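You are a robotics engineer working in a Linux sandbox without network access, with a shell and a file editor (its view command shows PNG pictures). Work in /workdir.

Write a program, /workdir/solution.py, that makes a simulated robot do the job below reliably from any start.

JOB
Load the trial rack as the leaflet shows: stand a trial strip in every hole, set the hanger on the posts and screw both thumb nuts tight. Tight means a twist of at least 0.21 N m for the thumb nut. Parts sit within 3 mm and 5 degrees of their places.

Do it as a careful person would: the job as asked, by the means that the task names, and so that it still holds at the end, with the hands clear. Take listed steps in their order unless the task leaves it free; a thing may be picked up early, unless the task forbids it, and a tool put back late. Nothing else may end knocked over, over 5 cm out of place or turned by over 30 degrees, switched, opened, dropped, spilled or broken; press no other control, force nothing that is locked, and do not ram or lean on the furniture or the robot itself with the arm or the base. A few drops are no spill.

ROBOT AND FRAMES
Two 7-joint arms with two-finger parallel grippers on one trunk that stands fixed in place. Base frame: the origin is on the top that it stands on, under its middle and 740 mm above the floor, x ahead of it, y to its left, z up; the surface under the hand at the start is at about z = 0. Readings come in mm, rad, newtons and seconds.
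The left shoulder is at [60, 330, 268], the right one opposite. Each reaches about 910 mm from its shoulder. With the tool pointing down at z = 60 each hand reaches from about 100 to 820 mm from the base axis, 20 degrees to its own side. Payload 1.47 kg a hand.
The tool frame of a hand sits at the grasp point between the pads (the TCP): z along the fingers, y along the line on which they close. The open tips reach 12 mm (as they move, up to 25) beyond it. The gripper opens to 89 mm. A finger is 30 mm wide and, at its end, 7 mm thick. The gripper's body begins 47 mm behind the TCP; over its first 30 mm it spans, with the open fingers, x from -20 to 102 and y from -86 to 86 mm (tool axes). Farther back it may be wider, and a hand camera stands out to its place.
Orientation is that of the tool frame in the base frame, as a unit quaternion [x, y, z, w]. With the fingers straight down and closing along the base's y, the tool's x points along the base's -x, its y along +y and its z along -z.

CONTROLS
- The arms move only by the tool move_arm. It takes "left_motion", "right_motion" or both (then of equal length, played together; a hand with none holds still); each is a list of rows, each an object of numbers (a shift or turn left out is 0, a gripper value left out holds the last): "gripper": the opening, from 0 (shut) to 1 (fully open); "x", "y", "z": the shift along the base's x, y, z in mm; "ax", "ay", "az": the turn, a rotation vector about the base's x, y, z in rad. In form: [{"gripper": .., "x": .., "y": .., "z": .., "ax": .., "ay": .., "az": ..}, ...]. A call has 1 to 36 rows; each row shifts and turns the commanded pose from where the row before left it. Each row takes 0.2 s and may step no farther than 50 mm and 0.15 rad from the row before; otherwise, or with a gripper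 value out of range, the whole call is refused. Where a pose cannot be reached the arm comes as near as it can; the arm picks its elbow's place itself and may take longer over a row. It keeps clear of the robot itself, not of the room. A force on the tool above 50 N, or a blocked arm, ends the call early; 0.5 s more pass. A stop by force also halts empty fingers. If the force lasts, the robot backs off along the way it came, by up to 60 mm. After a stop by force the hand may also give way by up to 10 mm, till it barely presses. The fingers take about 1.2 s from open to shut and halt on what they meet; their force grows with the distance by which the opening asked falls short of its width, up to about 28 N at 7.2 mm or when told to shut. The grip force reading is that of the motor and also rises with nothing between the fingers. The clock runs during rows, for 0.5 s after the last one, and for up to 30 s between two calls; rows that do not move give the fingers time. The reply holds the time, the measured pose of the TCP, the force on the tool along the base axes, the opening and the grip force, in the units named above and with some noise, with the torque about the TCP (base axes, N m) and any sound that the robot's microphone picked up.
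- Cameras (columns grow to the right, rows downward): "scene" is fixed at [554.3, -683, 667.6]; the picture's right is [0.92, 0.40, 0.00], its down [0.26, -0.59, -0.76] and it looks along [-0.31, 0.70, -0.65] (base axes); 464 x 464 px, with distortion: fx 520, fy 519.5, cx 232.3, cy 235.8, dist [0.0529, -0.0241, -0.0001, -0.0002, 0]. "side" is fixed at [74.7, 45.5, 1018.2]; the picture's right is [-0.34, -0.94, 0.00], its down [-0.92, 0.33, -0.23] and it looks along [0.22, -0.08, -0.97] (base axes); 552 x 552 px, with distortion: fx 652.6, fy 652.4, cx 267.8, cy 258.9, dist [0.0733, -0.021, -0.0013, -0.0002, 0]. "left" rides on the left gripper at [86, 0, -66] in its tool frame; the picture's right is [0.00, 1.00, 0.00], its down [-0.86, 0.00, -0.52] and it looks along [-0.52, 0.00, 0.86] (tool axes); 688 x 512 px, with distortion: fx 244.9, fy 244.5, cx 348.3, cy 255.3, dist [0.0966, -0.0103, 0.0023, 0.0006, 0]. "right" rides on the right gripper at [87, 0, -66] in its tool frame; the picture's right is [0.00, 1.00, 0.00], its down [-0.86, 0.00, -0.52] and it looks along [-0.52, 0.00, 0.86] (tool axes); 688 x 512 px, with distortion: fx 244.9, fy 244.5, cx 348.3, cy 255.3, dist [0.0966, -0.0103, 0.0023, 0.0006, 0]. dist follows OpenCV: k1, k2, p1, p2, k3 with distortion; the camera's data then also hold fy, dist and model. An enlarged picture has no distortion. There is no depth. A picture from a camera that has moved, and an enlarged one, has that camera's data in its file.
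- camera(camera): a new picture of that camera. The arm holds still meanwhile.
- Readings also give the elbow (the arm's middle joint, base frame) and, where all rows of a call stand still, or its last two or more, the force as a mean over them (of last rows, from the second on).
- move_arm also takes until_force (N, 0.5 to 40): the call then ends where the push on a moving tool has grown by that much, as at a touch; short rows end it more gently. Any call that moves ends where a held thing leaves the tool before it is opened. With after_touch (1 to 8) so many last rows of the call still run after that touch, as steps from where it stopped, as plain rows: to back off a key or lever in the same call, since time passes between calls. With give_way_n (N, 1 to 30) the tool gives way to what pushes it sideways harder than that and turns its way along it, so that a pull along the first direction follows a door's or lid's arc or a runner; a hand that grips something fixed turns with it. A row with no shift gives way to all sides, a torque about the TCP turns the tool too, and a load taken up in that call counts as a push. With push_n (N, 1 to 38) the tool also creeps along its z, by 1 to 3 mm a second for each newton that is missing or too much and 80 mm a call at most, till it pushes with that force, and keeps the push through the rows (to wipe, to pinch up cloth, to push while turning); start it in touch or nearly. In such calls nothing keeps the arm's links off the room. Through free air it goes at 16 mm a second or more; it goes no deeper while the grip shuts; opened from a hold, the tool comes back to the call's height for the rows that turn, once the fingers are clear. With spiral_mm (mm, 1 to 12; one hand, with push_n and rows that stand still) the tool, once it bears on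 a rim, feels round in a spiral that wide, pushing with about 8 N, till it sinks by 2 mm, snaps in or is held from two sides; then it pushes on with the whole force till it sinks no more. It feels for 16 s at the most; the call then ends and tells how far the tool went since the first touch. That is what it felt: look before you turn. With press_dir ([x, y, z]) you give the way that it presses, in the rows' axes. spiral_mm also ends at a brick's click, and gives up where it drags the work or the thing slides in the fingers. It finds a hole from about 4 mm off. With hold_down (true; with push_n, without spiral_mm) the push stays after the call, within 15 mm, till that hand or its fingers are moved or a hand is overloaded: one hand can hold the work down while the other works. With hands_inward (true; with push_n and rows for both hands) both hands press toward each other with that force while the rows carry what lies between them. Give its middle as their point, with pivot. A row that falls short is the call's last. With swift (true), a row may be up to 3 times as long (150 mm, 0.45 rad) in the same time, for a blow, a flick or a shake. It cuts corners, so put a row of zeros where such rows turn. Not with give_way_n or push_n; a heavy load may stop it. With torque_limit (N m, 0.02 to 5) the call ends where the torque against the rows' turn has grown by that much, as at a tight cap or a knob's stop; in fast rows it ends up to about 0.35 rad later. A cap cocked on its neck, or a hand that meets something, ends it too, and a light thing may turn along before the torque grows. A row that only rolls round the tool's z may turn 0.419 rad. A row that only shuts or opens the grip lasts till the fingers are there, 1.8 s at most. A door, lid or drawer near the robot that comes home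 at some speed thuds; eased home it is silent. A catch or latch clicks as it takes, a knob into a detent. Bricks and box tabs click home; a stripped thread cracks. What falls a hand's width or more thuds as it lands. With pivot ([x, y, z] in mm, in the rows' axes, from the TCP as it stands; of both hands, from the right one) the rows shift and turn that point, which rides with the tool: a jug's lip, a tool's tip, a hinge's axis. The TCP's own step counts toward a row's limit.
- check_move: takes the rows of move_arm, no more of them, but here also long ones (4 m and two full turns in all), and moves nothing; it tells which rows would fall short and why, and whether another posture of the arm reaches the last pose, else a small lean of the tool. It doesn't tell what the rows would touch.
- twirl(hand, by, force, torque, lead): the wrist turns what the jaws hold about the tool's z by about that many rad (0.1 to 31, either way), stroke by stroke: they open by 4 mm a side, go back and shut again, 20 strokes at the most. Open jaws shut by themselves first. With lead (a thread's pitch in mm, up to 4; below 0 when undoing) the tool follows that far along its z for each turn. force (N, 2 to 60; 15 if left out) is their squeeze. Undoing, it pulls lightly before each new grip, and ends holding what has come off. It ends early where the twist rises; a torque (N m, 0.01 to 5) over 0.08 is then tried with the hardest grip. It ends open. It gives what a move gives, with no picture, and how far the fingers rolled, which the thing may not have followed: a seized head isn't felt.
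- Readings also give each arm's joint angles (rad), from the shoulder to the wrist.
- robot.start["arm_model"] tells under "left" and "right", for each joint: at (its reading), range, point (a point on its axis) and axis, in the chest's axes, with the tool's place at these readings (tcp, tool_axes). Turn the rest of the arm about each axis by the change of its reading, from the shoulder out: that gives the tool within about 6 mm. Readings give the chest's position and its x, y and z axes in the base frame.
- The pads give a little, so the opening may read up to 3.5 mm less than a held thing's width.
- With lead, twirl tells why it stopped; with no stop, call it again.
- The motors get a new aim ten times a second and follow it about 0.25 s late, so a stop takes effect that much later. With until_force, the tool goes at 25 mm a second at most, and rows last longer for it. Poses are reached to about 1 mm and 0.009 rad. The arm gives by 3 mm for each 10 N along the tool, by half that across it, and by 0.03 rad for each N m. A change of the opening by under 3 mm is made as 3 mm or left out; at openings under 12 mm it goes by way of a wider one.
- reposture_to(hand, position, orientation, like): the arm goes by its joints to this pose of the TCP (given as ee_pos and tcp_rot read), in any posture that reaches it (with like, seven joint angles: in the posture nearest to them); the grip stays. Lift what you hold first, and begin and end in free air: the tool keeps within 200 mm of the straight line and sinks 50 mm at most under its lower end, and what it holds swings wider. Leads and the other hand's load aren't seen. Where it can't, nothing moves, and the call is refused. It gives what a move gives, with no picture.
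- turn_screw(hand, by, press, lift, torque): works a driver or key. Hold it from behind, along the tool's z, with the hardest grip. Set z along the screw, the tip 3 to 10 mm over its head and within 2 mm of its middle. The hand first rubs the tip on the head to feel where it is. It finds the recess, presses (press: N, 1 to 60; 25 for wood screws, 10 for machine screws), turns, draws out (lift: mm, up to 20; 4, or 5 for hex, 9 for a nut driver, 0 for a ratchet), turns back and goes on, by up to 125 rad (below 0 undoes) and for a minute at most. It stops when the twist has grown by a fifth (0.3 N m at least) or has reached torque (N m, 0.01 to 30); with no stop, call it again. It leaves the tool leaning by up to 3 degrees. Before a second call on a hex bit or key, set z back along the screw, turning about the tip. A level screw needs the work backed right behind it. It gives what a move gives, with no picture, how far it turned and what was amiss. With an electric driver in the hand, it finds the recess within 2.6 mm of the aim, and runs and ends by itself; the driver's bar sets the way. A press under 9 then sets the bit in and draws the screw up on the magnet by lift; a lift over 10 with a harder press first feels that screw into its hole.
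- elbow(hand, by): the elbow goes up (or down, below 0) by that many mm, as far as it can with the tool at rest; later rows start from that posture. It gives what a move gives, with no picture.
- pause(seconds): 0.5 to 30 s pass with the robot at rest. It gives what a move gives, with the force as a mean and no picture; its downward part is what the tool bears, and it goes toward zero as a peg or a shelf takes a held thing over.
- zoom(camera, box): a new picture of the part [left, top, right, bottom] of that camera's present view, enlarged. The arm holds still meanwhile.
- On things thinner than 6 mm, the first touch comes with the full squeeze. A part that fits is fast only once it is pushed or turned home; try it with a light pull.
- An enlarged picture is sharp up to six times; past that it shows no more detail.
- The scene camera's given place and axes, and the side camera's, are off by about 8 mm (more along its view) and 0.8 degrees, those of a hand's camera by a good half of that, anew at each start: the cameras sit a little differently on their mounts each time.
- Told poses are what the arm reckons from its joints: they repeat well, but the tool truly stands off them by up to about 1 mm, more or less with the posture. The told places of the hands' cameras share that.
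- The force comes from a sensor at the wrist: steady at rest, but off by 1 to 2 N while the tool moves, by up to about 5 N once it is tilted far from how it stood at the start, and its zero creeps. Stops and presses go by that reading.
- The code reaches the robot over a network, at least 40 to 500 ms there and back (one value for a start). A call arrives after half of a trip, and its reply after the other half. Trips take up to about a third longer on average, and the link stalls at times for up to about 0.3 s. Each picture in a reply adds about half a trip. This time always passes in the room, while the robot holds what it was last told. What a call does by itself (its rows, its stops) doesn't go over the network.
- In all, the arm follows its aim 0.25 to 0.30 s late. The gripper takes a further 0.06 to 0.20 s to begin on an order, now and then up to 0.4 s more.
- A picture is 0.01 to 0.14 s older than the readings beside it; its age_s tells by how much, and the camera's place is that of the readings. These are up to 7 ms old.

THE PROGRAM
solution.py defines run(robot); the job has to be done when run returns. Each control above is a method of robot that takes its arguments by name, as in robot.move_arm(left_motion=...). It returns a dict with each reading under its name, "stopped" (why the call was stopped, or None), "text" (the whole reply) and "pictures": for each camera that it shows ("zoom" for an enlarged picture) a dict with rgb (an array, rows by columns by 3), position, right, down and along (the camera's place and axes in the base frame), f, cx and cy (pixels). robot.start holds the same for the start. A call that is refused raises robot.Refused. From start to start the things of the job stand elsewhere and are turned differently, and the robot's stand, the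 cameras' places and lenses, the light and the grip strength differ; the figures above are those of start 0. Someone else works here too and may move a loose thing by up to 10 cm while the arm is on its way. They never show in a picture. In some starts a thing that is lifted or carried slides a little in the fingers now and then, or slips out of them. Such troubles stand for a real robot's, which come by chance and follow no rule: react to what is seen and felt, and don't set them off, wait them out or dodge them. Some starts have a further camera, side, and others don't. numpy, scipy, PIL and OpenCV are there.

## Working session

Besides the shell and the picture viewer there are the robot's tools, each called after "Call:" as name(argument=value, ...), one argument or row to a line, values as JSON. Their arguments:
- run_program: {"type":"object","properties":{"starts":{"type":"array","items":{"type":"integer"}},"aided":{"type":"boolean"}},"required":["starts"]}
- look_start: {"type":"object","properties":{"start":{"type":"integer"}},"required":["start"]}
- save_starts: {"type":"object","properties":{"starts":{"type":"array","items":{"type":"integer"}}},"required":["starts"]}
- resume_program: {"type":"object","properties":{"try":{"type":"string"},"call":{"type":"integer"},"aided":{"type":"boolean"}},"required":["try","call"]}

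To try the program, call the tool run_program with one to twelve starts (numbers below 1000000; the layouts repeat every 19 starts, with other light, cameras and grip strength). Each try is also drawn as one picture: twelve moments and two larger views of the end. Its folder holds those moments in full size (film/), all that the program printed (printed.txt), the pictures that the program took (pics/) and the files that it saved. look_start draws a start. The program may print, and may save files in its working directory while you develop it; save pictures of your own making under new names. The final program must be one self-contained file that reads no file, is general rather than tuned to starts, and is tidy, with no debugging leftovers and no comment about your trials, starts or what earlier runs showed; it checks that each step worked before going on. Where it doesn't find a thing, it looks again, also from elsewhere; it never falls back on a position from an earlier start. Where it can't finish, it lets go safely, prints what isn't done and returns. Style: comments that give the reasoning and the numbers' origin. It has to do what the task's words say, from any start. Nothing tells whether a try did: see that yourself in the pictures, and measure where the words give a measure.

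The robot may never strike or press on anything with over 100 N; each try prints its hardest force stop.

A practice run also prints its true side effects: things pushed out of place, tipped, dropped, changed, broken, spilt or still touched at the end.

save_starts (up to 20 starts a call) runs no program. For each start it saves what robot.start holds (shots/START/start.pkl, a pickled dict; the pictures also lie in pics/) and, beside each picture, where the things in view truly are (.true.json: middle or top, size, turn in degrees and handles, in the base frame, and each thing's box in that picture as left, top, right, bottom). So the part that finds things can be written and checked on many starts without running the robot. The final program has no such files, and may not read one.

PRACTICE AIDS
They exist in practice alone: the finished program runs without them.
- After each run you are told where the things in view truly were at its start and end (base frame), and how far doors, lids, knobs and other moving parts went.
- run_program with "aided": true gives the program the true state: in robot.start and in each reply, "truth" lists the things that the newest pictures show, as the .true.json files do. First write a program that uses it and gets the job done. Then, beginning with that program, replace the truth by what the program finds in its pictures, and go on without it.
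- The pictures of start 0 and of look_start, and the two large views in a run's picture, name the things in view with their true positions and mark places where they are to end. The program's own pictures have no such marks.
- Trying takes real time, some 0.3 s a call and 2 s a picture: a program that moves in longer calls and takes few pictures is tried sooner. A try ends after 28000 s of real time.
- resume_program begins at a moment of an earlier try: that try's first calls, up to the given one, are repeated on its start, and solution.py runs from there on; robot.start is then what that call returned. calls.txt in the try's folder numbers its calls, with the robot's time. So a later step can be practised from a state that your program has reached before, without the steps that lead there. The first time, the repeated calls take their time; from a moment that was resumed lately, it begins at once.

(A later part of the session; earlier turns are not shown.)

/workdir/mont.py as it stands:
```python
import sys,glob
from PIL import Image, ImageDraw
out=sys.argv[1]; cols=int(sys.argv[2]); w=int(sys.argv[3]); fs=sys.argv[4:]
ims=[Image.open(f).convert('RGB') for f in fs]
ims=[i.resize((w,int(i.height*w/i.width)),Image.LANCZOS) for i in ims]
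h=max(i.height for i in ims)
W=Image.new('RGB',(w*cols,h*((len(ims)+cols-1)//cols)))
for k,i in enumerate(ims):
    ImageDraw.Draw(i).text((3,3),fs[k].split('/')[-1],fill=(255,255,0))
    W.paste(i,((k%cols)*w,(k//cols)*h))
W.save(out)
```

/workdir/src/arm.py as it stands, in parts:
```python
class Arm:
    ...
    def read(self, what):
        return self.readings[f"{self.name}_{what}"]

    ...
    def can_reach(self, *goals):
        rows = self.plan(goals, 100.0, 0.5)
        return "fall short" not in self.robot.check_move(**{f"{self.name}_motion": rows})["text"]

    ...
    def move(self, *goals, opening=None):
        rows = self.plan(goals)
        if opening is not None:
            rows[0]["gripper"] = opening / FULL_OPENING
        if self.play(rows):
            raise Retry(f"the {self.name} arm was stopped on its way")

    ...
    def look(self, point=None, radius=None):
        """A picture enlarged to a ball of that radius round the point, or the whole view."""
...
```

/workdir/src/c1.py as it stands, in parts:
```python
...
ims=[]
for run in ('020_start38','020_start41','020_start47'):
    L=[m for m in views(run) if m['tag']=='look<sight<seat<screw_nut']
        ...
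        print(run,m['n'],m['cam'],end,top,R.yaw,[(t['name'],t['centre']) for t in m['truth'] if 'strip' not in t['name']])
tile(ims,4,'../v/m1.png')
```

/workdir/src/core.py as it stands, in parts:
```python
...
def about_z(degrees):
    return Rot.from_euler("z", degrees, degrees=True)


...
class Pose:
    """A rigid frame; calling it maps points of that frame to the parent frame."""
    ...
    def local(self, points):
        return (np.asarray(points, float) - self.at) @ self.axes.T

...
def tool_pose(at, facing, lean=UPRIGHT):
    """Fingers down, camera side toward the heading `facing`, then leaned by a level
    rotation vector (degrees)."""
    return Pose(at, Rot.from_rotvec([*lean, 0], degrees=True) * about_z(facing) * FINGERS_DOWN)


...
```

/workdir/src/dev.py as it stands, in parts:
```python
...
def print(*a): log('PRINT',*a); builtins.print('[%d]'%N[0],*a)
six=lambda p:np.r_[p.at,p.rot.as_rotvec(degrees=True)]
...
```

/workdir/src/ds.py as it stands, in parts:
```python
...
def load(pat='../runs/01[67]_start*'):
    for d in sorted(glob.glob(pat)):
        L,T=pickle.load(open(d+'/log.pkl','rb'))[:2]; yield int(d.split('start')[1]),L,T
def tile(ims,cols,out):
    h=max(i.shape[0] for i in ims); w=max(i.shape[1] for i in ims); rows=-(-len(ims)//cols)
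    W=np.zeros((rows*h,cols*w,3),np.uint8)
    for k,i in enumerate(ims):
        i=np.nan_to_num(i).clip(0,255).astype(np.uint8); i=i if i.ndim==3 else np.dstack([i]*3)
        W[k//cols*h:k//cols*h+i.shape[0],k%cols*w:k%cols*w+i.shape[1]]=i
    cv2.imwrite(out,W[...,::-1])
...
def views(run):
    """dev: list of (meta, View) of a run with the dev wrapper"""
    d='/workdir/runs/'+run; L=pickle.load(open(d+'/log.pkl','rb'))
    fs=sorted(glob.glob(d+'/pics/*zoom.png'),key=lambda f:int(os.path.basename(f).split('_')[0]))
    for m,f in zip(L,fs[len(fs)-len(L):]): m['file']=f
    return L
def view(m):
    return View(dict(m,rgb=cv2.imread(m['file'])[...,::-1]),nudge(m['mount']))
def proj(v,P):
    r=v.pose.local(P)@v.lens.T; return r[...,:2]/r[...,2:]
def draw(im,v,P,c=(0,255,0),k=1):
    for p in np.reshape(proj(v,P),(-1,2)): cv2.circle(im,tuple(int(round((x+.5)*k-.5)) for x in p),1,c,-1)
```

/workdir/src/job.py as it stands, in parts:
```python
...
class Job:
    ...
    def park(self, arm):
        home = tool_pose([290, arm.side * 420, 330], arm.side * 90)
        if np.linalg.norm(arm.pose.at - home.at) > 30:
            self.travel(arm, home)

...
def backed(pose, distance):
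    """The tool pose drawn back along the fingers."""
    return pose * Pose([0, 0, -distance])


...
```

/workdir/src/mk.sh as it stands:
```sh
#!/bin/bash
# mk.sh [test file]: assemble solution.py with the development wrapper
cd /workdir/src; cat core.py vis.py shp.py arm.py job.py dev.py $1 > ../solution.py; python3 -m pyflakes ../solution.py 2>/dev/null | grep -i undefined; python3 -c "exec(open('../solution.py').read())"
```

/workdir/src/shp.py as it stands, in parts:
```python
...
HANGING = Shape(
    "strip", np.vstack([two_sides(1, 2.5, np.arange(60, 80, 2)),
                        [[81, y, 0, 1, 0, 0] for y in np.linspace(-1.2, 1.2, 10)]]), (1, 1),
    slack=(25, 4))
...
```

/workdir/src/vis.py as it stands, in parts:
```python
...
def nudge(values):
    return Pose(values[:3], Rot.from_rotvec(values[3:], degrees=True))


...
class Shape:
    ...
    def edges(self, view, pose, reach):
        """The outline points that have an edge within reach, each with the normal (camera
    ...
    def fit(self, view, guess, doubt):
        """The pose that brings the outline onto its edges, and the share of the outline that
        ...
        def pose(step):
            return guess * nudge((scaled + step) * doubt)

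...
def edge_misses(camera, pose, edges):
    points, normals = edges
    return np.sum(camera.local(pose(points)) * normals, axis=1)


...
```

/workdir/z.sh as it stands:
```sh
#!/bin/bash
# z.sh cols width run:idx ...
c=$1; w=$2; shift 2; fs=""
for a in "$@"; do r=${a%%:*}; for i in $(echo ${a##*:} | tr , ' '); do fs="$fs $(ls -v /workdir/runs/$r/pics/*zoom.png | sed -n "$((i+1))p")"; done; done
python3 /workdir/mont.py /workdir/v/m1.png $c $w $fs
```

View /workdir/v/m1.png

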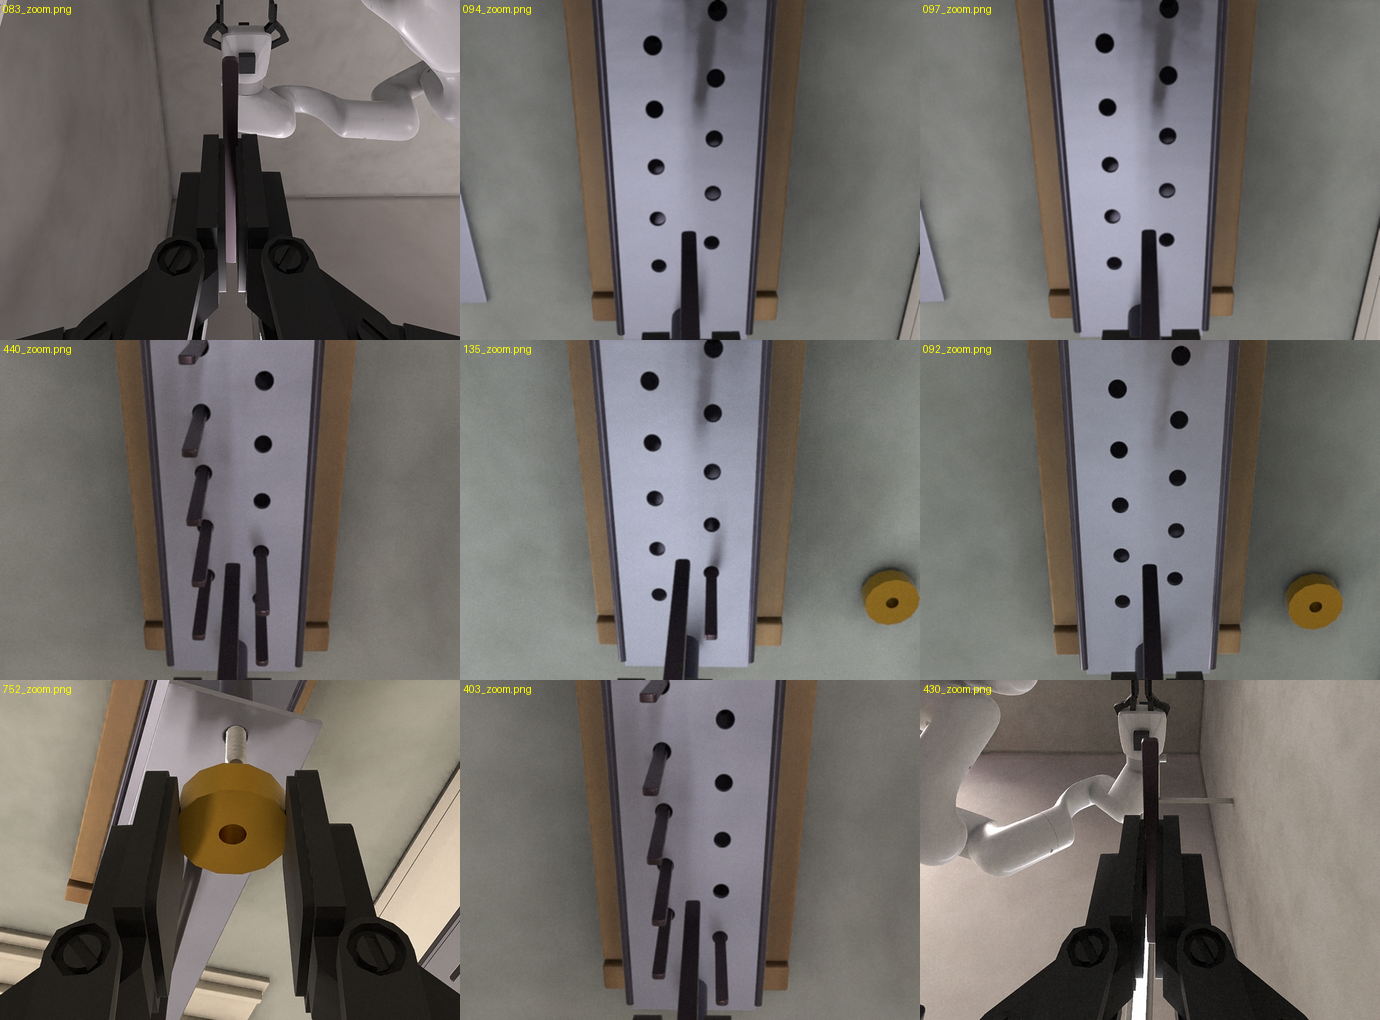

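```bash
cd /workdir/src; cat > c2.py <<'E'
from ds import *
ims=[]
for run,i in (('020_start39',19),('020_start38',62),('020_start47',24),('020_start51',19),('020_start38',57),('020_start41',19)):
    m=views(run)[i]; v=view(m); T=nudge(m['tool']); H=nudge(m['held'])
    p,q=HANGING.fit(v,T*H,(2,2,0,0,0,0)); e=HANGING.edges(v,p,1); print(run,q,len(e[0]),edge_misses(v.pose,p,e).round(1), T.local(v.pose.at))
    k=5; im=cv2.resize(v.rgb,None,fx=k,fy=k,interpolation=cv2.INTER_CUBIC); draw(im,v,p(HANGING.outline[:,:3]),k=k)
    c=(proj(v,p([81,0,0]))*k).astype(int); ims.append(im[max(0,c[1]-60):c[1]+380,c[0]-110:c[0]+110]*1.3)
tile(ims,6,'../v/m1.png')
E
python3 c2.py; cd ..; for s in 51 54; do grep -B8 -A6 -m2 "was stopped on its way" runs/020_start$s/log.txt | grep -v "rest<" | cut -c1-230; echo; done
```

```text
020_start39 0.6666666666666666 30 [-0.7 -0.7 -0.7 -0.7 -0.7 -0.7 -0.7 -0.7 -0.7 -0.7 -0.1 -0.1 -0.1 -0.1 -0.1 -0.1 -0.1 -0.1 -0.1 -0.1  0.   0.   0.   0.  -0.  -0.   0.  -0.  -0.  -0.1] [ 79.51   1.58 -63.04]
020_start38 0.7 30 [-0.6 -0.6 -0.6 -0.6 -0.6 -0.6 -0.6 -0.6 -0.6 -0.6 -0.2 -0.1 -0.1 -0.1 -0.1 -0.1 -0.1 -0.1 -0.1 -0.1 -0.  -0.  -0.  -0.   0.  -0.   0.   0.   0.  -0. ] [ 82.59   4.57 -59.33]
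020_start47 0.7 30 [-0.6 -0.6 -0.6 -0.6 -0.6 -0.6 -0.6 -0.6 -0.6 -0.6 -0.1 -0.1 -0.2 -0.1 -0.1 -0.1 -0.1 -0.1 -0.1 -0.1  0.   0.   0.   0.   0.   0.   0.   0.   0.  -0.1] [ 86.95   8.35 -62.59]
020_start51 0.7333333333333333 30 [-0.2 -0.2 -0.2 -0.1 -0.1 -0.1 -0.1 -0.1 -0.1 -0.1 -0.6 -0.5 -0.6 -0.6 -0.6 -0.6 -0.6 -0.6 -0.6 -0.6 -0.1 -0.   0.   0.   0.   0.   0.   0.  -0.   0. ] [ 90.53  -1.53 -74.65]
020_start38 0.9666666666666667 30 [-0.7 -0.6 -0.6 -0.6 -0.6 -0.6 -0.6 -0.6 -0.6 -0.6 -0.1 -0.1 -0.1 -0.1 -0.1 -0.1 -0.1 -0.1 -0.1 -0.1  0.   0.   0.   0.   0.   0.   0.   0.   0.  -0. ] [ 82.49   4.   -59.11]
020_start41 1.0 30 [-0.1 -0.1 -0.1 -0.1 -0.1 -0.1 -0.1 -0.1 -0.1 -0.1 -0.6 -0.6 -0.6 -0.6 -0.5 -0.5 -0.5 -0.5 -0.5 -0.6 -0.   0.  -0.   0.   0.   0.  -0.  -0.  -0.  -0. ] [ 82.51  -1.22 -67.49]
303 ZOOM 51 left look<pick_up<stand_strip
      fit strip [403.48 117.94  12.81] yaw 94.8 d [-0.27 -0.34  0.2   0.    0.   -0.01] share 1.00
304 449 L move<pick_up<stand_strip [403.7 117.4  81.9] 94.8 [ 0.1 -0.4] F 0.1 -0.1 -0.2 Tz 0.02 op 19.9 q7 2.176 
305 452 L feel<pick_up<stand_strip [403.4 117.5  31.2] 94.8 [-0.2  0.1] F 0.0 -0.2 -0.2 Tz 0.01 op 19.9 q7 1.97 
306 454 L grip<pick_up<stand_strip [403.4 117.6  31.1] 94.8 [-0.2  0.1] F 0.1 -0.2 -0.4 Tz 0.01 op 4.4 q7 1.97 
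307 458 L move<hand_over<stand_strip [341.4 204.4 202.8] 89.6 [-51.    0.2] F 0.4 0.2 0.3 Tz -0.03 op 4.4 q7 1.895 STOP stopped in row 17 (left hand): the arm was blocked (forearm on somethi the left forearm leant on something, up
PRINT Trying again: the left arm was stopped on its way.
309 464 L move<hand_over<stand_strip [340.8 204.1 202.1] 89.6 [-51.1   0.5] F 0.2 0.0 -0.3 Tz -0.01 op 4.4 q7 1.894 STOP stopped in row 16 (left hand): the arm was blocked (forearm on somethi the left forearm leant on something, u
PRINT Trying again: the left arm was stopped on its way.
311 469 L move<hand_over<stand_strip [341.6 204.8 203.7] 89.8 [-51.5   0.5] F 0.2 -0.3 -0.5 Tz -0.01 op 4.4 q7 1.89 STOP stopped in row 16 (left hand): the arm was blocked (forearm on somethi the left forearm leant on something, u
PRINT Trying again: the left arm was stopped on its way.
313 475 L move<hand_over<stand_strip [339.  202.6 200.3] 89.5 [-51.6   0.7] F 0.3 -0.2 -0.4 Tz -0.02 op 4.4 q7 1.887 STOP stopped in row 16 (left hand): the arm was blocked (forearm on somethi the left forearm leant on something, 
PRINT Trying again: the left arm was stopped on its way.

283 ZOOM 47 left look<hand_over<stand_strip
      T trial strip (330.0, 192.0, 200.0) -134.0 90
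284 473 R move<travel<hand_over<stand_strip [329.8 189.7 295.5] -89.9 [0.2 0. ] F 0.3 -0.6 0.0 Tz 0.01 op 22.8 q7 2.555 
285 474 R move<hand_over<stand_strip [328.9 188.6 251.6] -89.9 [ 0. -0.] F 0.3 -0.6 -0.2 Tz 0.0 op 22.8 q7 2.553 
286 475 R grip<hand_over<stand_strip [329.4 188.4 251.5] -90.0 [ 0. -0.] F 1.5 -0.8 -0.2 Tz -0.01 op 4.6 q7 2.553 
287 477 L grip<hand_over<stand_strip [329.7 209.8 199.8] 90.2 [-90.   -0.4] F -0.5 0.0 -0.1 Tz 0.09 op 20.1 q7 1.389 
288 478 L move<hand_over<stand_strip [329.6 270.1 200.4] 91.4 [-90.   -2.2] F -0.1 0.1 -0.4 Tz 0.03 op 20.1 q7 1.389 
289 480 L move<travel<park<stand_strip [330.9 287.6 213.1] 90.5 [-80.4  -0.6] F 0.2 -0.1 -1.9 Tz 0.03 op 20.1 q7 1.473 STOP stopped in row 4 (left hand): the arm was blocked (forearm on somethin the left forearm leant on something
PRINT Trying again: the left arm was stopped on its way.
290 482 L move<travel<park<stand_strip [331.1 288.4 214.5] 90.6 [-79.9  -0.8] F -0.3 -0.1 -1.2 Tz 0.1 op 20.1 q7 1.471 STOP stopped in row 3 (left hand): the arm was blocked (forearm on somethin the left forearm leant on something
PRINT Trying again: the left arm was stopped on its way.
291 484 L move<travel<park<stand_strip [331.  287.4 216.2] 90.5 [-79.8  -1. ] F -0.3 0.4 -1.1 Tz 0.07 op 20.1 q7 1.47 STOP stopped in row 2 (left hand): the arm was blocked (forearm on somethin the left forearm leant on something,
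PRINT Trying again: the left arm was stopped on its way.
292 486 L move<travel<park<stand_strip [330.3 287.2 217.1] 90.3 [-79.6  -0.8] F -0.3 -0.5 0.0 Tz 0.06 op 20.1 q7 1.468 STOP stopped in row 2 (left hand): the arm was blocked (forearm on somethin the left forearm leant on something
PRINT Trying again: the left arm was stopped on its way.
293 488 L move<travel<park<stand_strip [330.8 287.2 217. ] 90.3 [-79.3  -1. ] F -0.3 0.3 -0.1 Tz 0.08 op 20.1 q7 1.464 STOP stopped in row 2 (left hand): the arm was blocked (forearm on somethin the left forearm leant on something
PRINT Trying again: the left arm was stopped on its way.
```

View /workdir/v/m1.png

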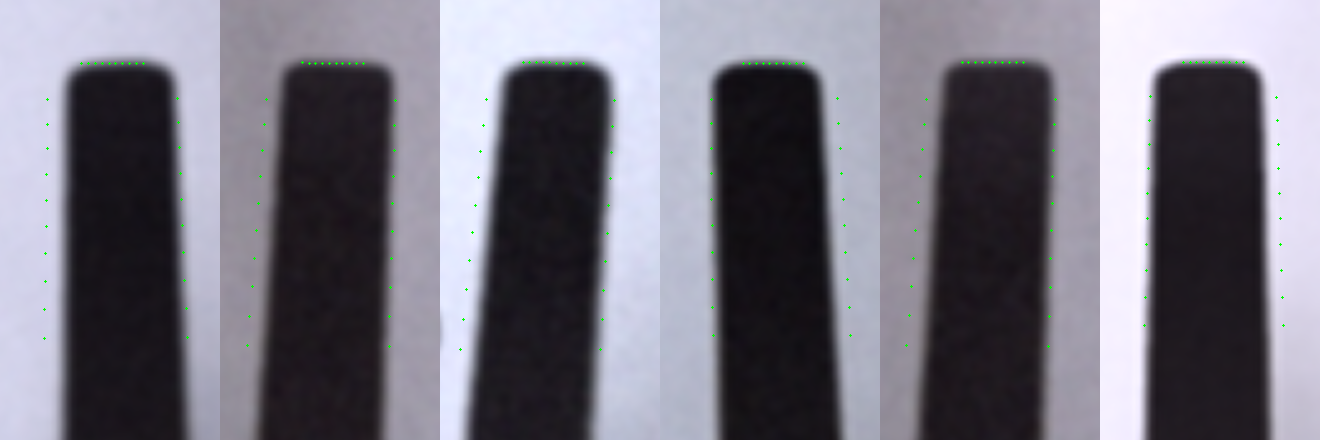

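View /workdir/runs/020_start54/film.png

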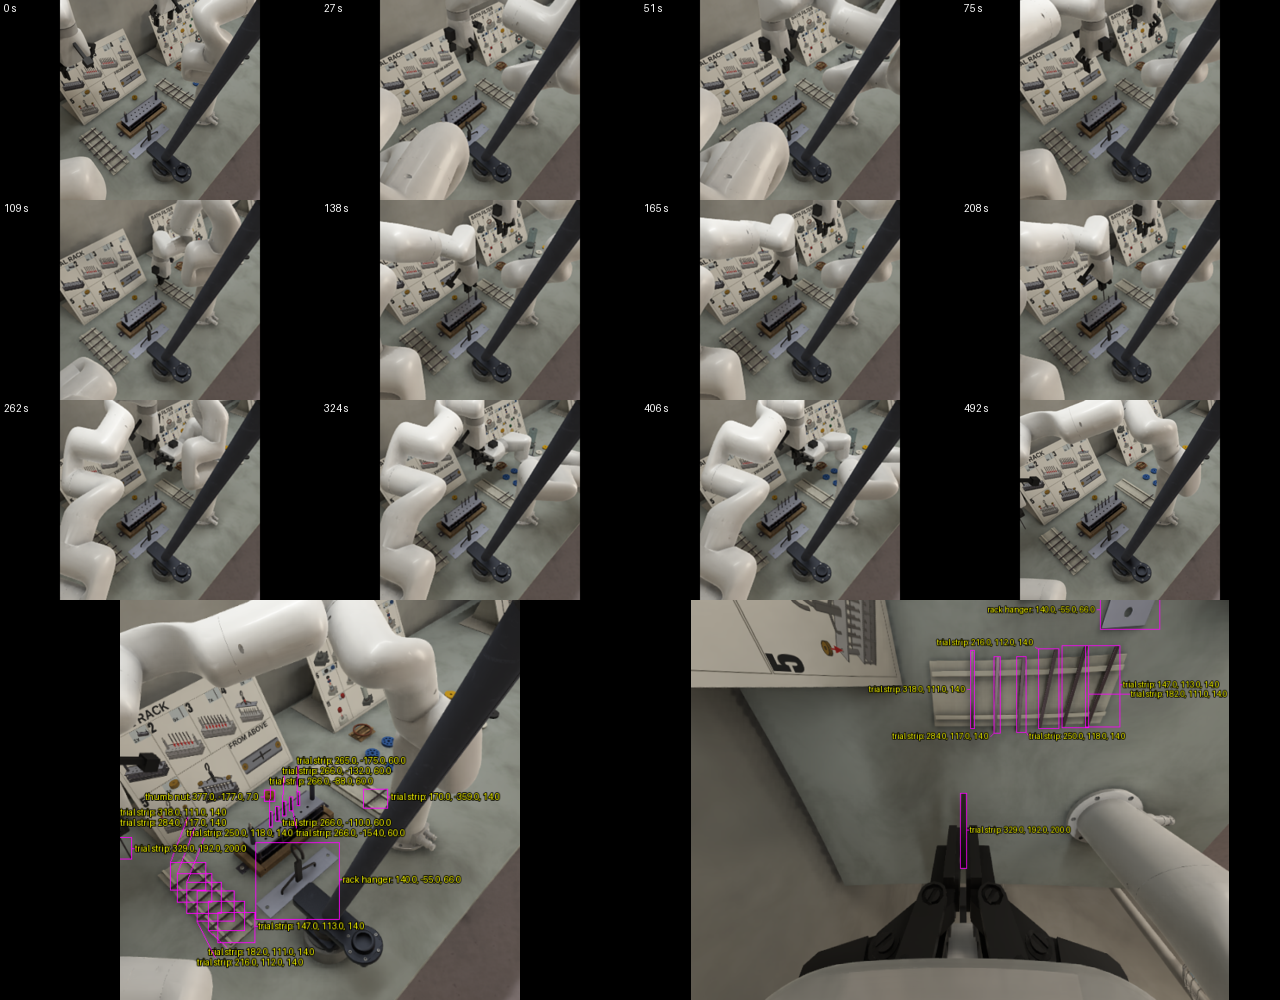

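```bash
cd /workdir; grep -E "ZOOM" runs/020_start54/log.txt | sed -n '1,20p' | cut -c1-70 | tr '\n' ';'; ./z.sh 3 500 020_start54:0,2,4,10,18 020_start51:0,2,4,10
```

```text
5 ZOOM 0 left look<overviews<find_rack;8 ZOOM 1 left look<overviews<find_rack;12 ZOOM 2 right look<overviews<find_rack;15 ZOOM 3 right look<overviews<find_rack;18 ZOOM 4 right look<calibrate<find_rack;21 ZOOM 5 right look<calibrate<find_rack;24 ZOOM 6 right look<calibrate<find_rack;27 ZOOM 7 right look<calibrate<find_rack;30 ZOOM 8 right look<calibrate<find_rack;33 ZOOM 9 right look<calibrate<find_rack;37 ZOOM 10 left look<calibrate<find_rack;40 ZOOM 11 left look<calibrate<find_rack;43 ZOOM 12 left look<calibrate<find_rack;46 ZOOM 13 left look<calibrate<find_rack;49 ZOOM 14 left look<calibrate<find_rack;52 ZOOM 15 left look<calibrate<find_rack;57 ZOOM 16 right look<find_near<pick_up<stand_strip;60 ZOOM 17 right look<pick_up<stand_strip;66 ZOOM 18 right look<hand_over<stand_strip;75 ZOOM 19 left look<sight<seat<stand_strip;
```

View /workdir/v/m1.png

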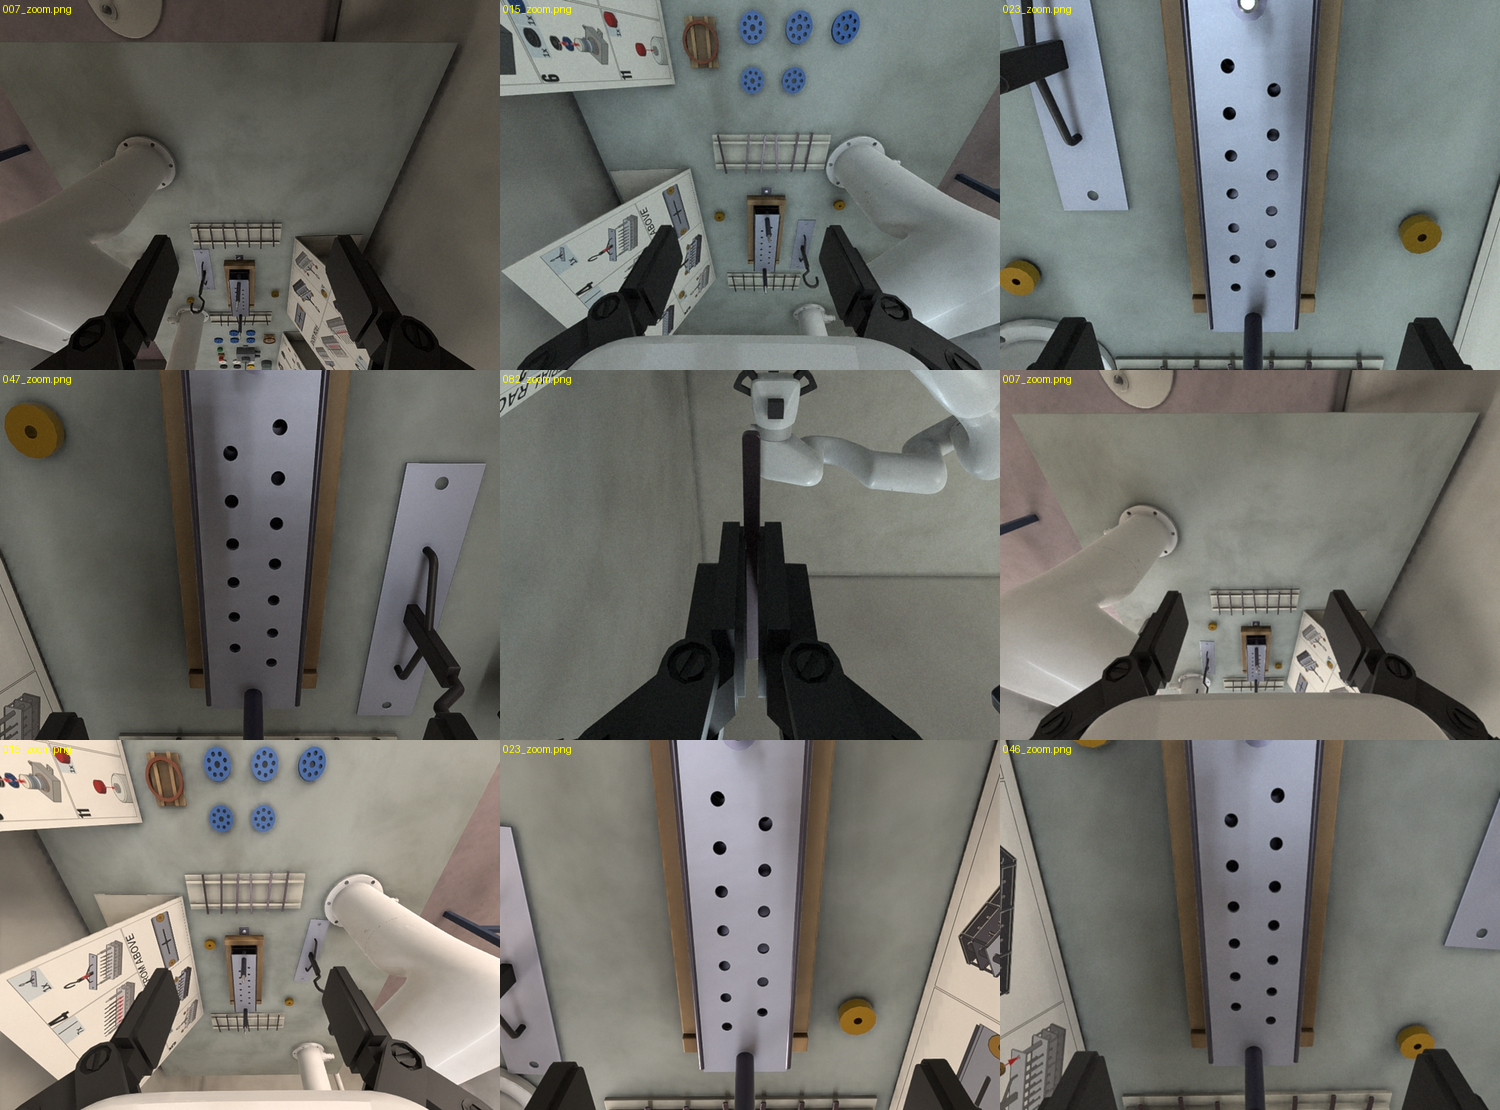

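```bash
cd /workdir; python3 - <<'E'
import json,glob,collections
c=collections.Counter()
for f in glob.glob('shots/*/pics/*.true.json')+glob.glob('shots/*/*.true.json'):
    d=json.load(open(f))
    for t in (d if isinstance(d,list) else d.get('things',[])): c[t['name']]+=1
print(c)
E
head -c 900 runs/020_start54/calls.txt; echo; grep -n "blocked" runs/020_start54/calls.txt | head -2 | cut -c1-600; cat kin.py | head -40; python3 mont.py v/m1.png 5 300 $(ls -v shots/*/pics/*scene.png)
```

```text
Counter({'trial strip': 988, 'thumb nut': 152, 'rack hanger': 76})
1 7.5 s move_arm
2 10.8 s move_arm
3 11.8 s move_arm
4 13.0 s pause
5 13.2 s zoom
6 16.3 s move_arm
7 17.6 s pause
8 17.8 s zoom
9 20.9 s move_arm
10 21.9 s move_arm
11 23.1 s pause
12 23.3 s zoom
13 25.8 s move_arm
14 27.1 s pause
15 27.3 s zoom
16 34.0 s move_arm
17 35.2 s pause
18 35.4 s zoom
19 38.8 s move_arm
20 40.0 s pause
21 40.2 s zoom
22 42.0 s move_arm
23 43.2 s pause
24 43.4 s zoom
25 45.2 s move_arm
26 46.4 s pause
27 46.6 s zoom
28 50.0 s move_arm
29 51.2 s pause
30 51.4 s zoom
31 53.2 s move_arm
32 54.4 s pause
33 54.6 s zoom
34 57.9 s move_arm
35 63.4 s move_arm
36 64.6 s pause
37 64.8 s zoom
38 68.3 s move_arm
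39 69.5 s pause
40 69.8 s zoom
41 71.5 s move_arm
42 72.7 s pause
43 73.0 s zoom
44 74.7 s move_arm
45 75.9 s pause
46 76.2 s zoom
47 79.7 s move_arm
48 80.9 s pause
49 81.1 s zoom
50 83.1 s move_arm
51 84.3 s pause
52 84.5 s zoom
53 96.9 s move_arm
54 97.1 s check
import numpy as np
from scipy.spatial.transform import Rotation as Rot
def fk(m,q,frames=False):
    R=np.eye(3);t=np.array([0,0,268.]);F=[]
    for a,p,d in zip(np.array(m['axis']),np.array(m['point']),np.array(q)-m['at']):
        a=a/np.linalg.norm(a); F.append((R@p+t,R@a)); S=Rot.from_rotvec(a*d).as_matrix(); t=t+R@(p-S@p); R=R@S
    out=(R@m['tcp']+t,R@np.array(m['tool_axes']).T)
    return out+(F,) if frames else out
```

View /workdir/v/m1.png

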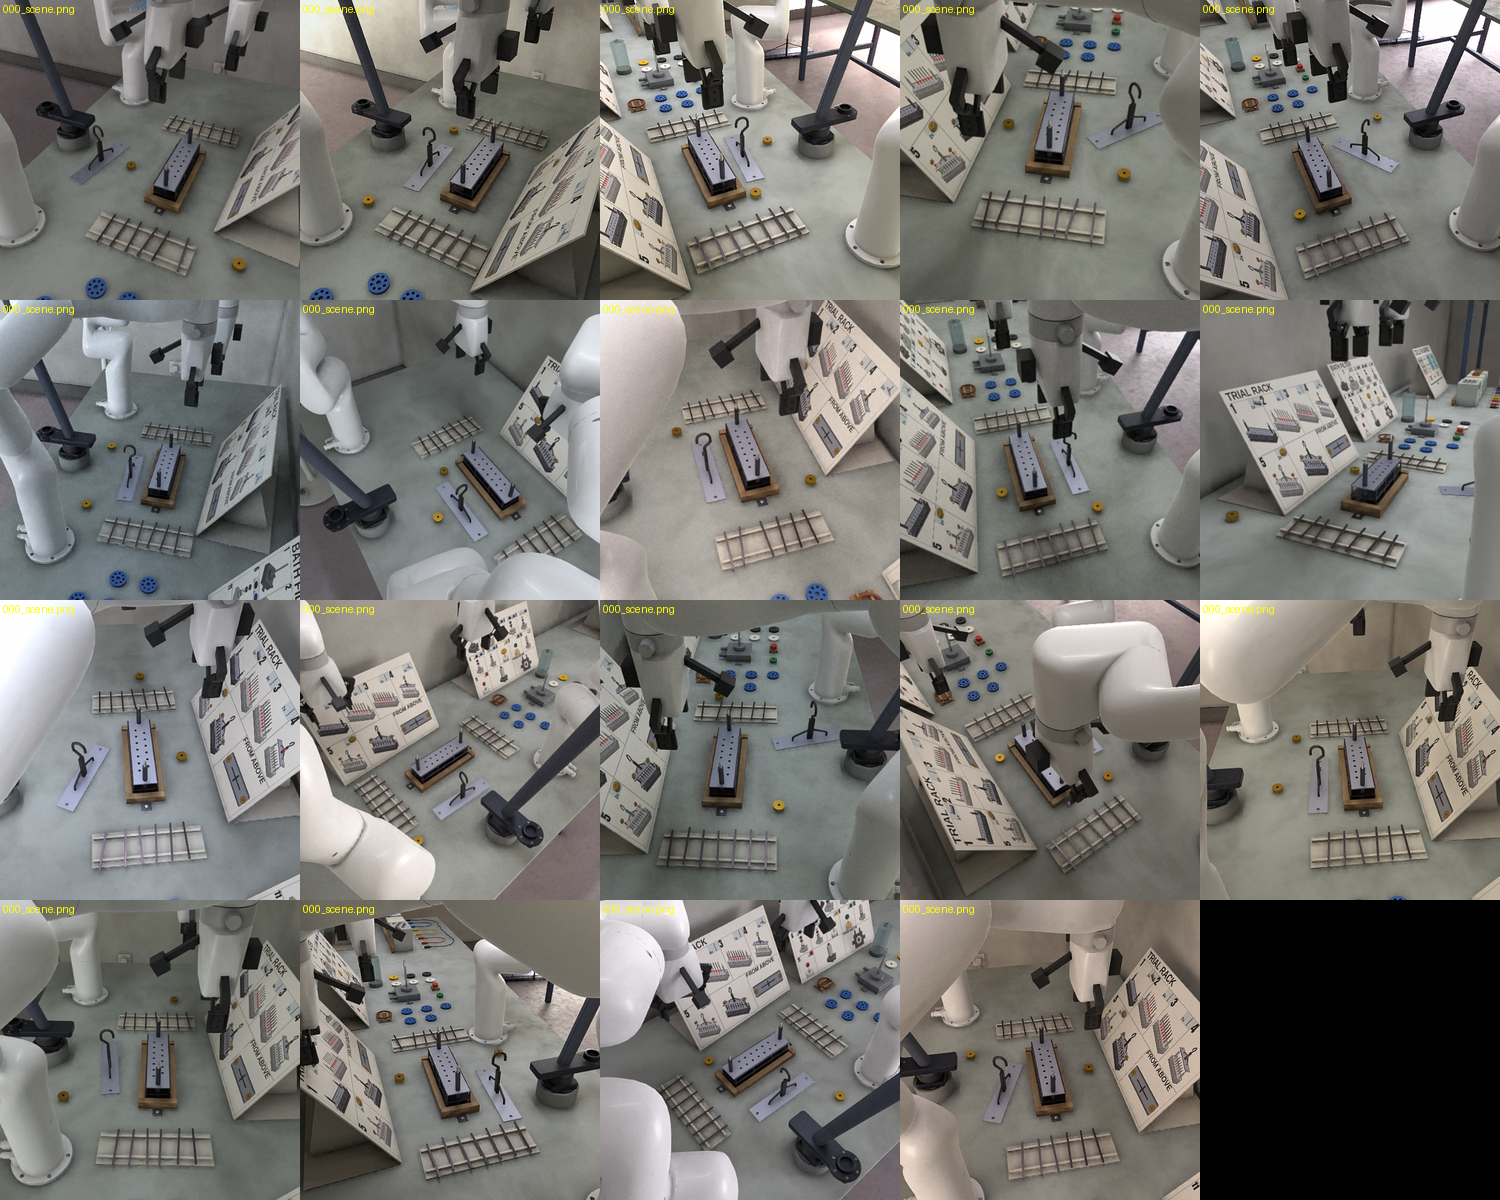

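```bash
cd /workdir; python3 - <<'E'
import json,glob,numpy as np
for s in range(19):
    T={}
    for f in glob.glob(f'shots/{s}/pics/*.true.json')+glob.glob(f'shots/{s}/*.true.json'):
        d=json.load(open(f))
        for t in (d if isinstance(d,list) else d.get('things',[])): T[(t['name'],tuple(t['centre']))]=t
    st=np.array([k[1] for k in T if 'strip' in k[0]]); m=st[:,1].mean(); l=st[st[:,1]>m]; r=st[st[:,1]<m]
    print(s,'rack~',int(st[:,0].mean()),int((l[:,1].mean()+r[:,1].mean())/2),'L',len(l),l[:,0].min(),int(l[:,1].mean()),'R',len(r),r[:,0].min(),int(r[:,1].mean()),'H',[(k[1][:2],t['yaw']) for k,t in T.items() if 'hanger' in k[0]],'N',[k[1][:2] for k in T if 'nut' in k[0]])
E
cd src; cat > t4.py <<'E'
def test(robot):
    job = Job(robot); out=[]
    L,R=job.arms
    for a in job.arms: job.park(a)
    def note(a,tag): out.append((a.name,tag,six(a.pose),a.read('joint angles'),a.read('elbow')))
    for x in (250,480):
        L.move(tool_pose([x,60,400],-80)); L.move(tool_pose([x,130,420],-80,(35,0))); L.look(); L.move(tool_pose([x,60,400],-80))
    job.park(L)
    for a in job.arms:
        s=a.side; note(a,'park')
        for k,(x,y,z,h) in enumerate([(330,190,260,90),(330,120,260,90),(330,50,260,90),(330,-20,260,90),(380,80,280,75),(380,0,280,70),(330,190,260,90)]):
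            a.move(tool_pose([330,s*200,200],s*90))
            u=about_z(s*h).apply([0,1,0])[:2]
            level=tool_pose([x,s*y,z],s*h,90*u)*Pose([0,0,-20])
            path=[tool_pose(level.at,s*h,t*u) for t in (0,18,36,54,72,90)]+[backed(level,60)]
            if not a.can_reach(*path): out.append((a.name,'no %d'%k,0,0,0)); continue
            for i,p in enumerate(path): a.move(p); note(a,'%d.%d'%(k,i))
            job.park(a); note(a,'park')
    pickle.dump((out,robot.start['arm_model']),open('post.pkl','wb'))
E
./mk.sh t4.py
```

```text
0 rack~ 352 -20 L 7 250.0 214 R 6 264.0 -255 H [((124.0, -46.0), 77.0)] N [(217.0, -35.0), (572.0, -225.0)]
1 rack~ 301 -20 L 7 198.0 214 R 6 220.0 -255 H [((169.0, -38.0), -88.0)] N [(148.0, 144.0), (109.0, -233.0)]
2 rack~ 298 -20 L 7 201.0 215 R 6 205.0 -255 H [((204.0, -51.0), 86.0)] N [(234.0, 103.0), (112.0, -82.0)]
3 rack~ 350 29 L 7 248.0 263 R 6 265.0 -205 H [((188.0, -34.0), -140.0)] N [(474.0, 5.0), (194.0, 128.0)]
4 rack~ 351 29 L 7 248.0 264 R 6 265.0 -205 H [((201.0, -9.0), -57.0)] N [(442.0, 142.0), (90.0, -157.0)]
5 rack~ 298 -20 L 7 198.0 214 R 6 210.0 -255 H [((199.0, -34.0), -86.0)] N [(107.0, -183.0), (96.0, 95.0)]
6 rack~ 350 -71 L 7 256.0 163 R 6 251.0 -305 H [((230.0, -100.0), -89.0)] N [(259.0, 41.0), (159.0, -91.0)]
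7 rack~ 346 30 L 7 248.0 265 R 6 248.0 -204 H [((251.0, 37.0), -89.0)] N [(196.0, 195.0), (489.0, -77.0)]
8 rack~ 351 30 L 7 249.0 264 R 6 265.0 -204 H [((235.0, 29.0), -88.0)] N [(209.0, 193.0), (437.0, 85.0)]
9 rack~ 349 -20 L 7 248.0 215 R 6 252.0 -255 H [((113.0, -135.0), -162.0)] N [(599.0, 234.0), (460.0, -119.0)]
10 rack~ 348 79 L 7 248.0 314 R 6 249.0 -155 H [((205.0, 54.0), 64.0)] N [(377.0, 428.0), (462.0, 87.0)]
11 rack~ 301 -20 L 7 198.0 214 R 6 215.0 -255 H [((158.0, 11.0), -93.0)] N [(129.0, 209.0), (40.0, -147.0)]
12 rack~ 351 29 L 7 248.0 264 R 6 265.0 -205 H [((134.0, -104.0), 16.0)] N [(221.0, 145.0), (411.0, -284.0)]
13 rack~ 300 -119 L 7 198.0 114 R 6 215.0 -354 H [((131.0, -179.0), -95.0)] N [(169.0, 10.0), (392.0, -218.0)]
14 rack~ 351 79 L 7 248.0 313 R 6 265.0 -155 H [((249.0, 63.0), -93.0)] N [(183.0, 269.0), (140.0, 49.0)]
15 rack~ 299 -70 L 7 198.0 164 R 6 215.0 -305 H [((171.0, -41.0), 97.0)] N [(363.0, 303.0), (69.0, -163.0)]
16 rack~ 252 -120 L 7 147.0 114 R 6 170.0 -355 H [((140.0, -55.0), -90.0)] N [(69.0, -217.0), (377.0, -177.0)]
17 rack~ 299 -70 L 7 198.0 164 R 6 215.0 -305 H [((176.0, -61.0), 89.0)] N [(407.0, 34.0), (68.0, -180.0)]
18 rack~ 299 -20 L 7 198.0 214 R 6 210.0 -255 H [((183.0, -39.0), 68.0)] N [(428.0, -4.0), (94.0, 112.0)]
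```

Call:
run_program(
  starts=[29],
  aided=true,
)

```text
start 29: the program ran to its end; ended at 234 s after 153 calls; force stops 0; side effects: none; picture: runs/021_start29/film.png
truly, at the start (base frame, mm): trial strip middle [248.0, 314.0, 14.0], turned -91.0 degrees; trial strip middle [282.0, 311.0, 14.0], turned -90.0 degrees; trial strip middle [316.0, 312.0, 14.0], turned -89.0 degrees; trial strip middle [350.0, 318.0, 14.0], turned -85.0 degrees; trial strip middle [384.0, 317.0, 14.0], turned -87.0 degrees; trial strip middle [417.0, 309.0, 14.0], turned -88.0 degrees; trial strip middle [452.0, 320.0, 14.0], turned -85.0 degrees; trial strip middle [249.0, -160.0, 14.0], turned -100.0 degrees; trial strip middle [299.0, -158.0, 14.0], turned -93.0 degrees; trial strip middle [333.0, -155.0, 14.0], turned -89.0 degrees; trial strip middle [367.0, -153.0, 14.0], turned -95.0 degrees; trial strip middle [401.0, -153.0, 14.0], turned -95.0 degrees; trial strip middle [435.0, -153.0, 14.0], turned -90.0 degrees; rack hanger middle [205.0, 54.0, 66.0], turned 64.0 degrees; thumb nut middle [377.0, 429.0, 7.0], turned 70.0 degrees; thumb nut middle [462.0, 88.0, 7.0], turned -5.0 degrees
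truly, at the end (base frame, mm): trial strip middle [248.0, 314.0, 14.0], turned -91.0 degrees; trial strip middle [282.0, 311.0, 14.0], turned -90.0 degrees; trial strip middle [316.0, 312.0, 14.0], turned -89.0 degrees; trial strip middle [350.0, 318.0, 14.0], turned -85.0 degrees; trial strip middle [384.0, 317.0, 14.0], turned -87.0 degrees; trial strip middle [417.0, 309.0, 14.0], turned -88.0 degrees; trial strip middle [452.0, 320.0, 14.0], turned -85.0 degrees; trial strip middle [249.0, -160.0, 14.0], turned -100.0 degrees; trial strip middle [299.0, -158.0, 14.0], turned -93.0 degrees; trial strip middle [333.0, -155.0, 14.0], turned -89.0 degrees; trial strip middle [367.0, -153.0, 14.0], turned -95.0 degrees; trial strip middle [401.0, -153.0, 14.0], turned -95.0 degrees; trial strip middle [435.0, -153.0, 14.0], turned -90.0 degrees; rack hanger middle [205.0, 54.0, 66.0], turned 64.0 degrees; thumb nut middle [377.0, 429.0, 7.0], turned 70.0 degrees; thumb nut middle [462.0, 88.0, 7.0], turned -5.0 degrees
real 260 s
```

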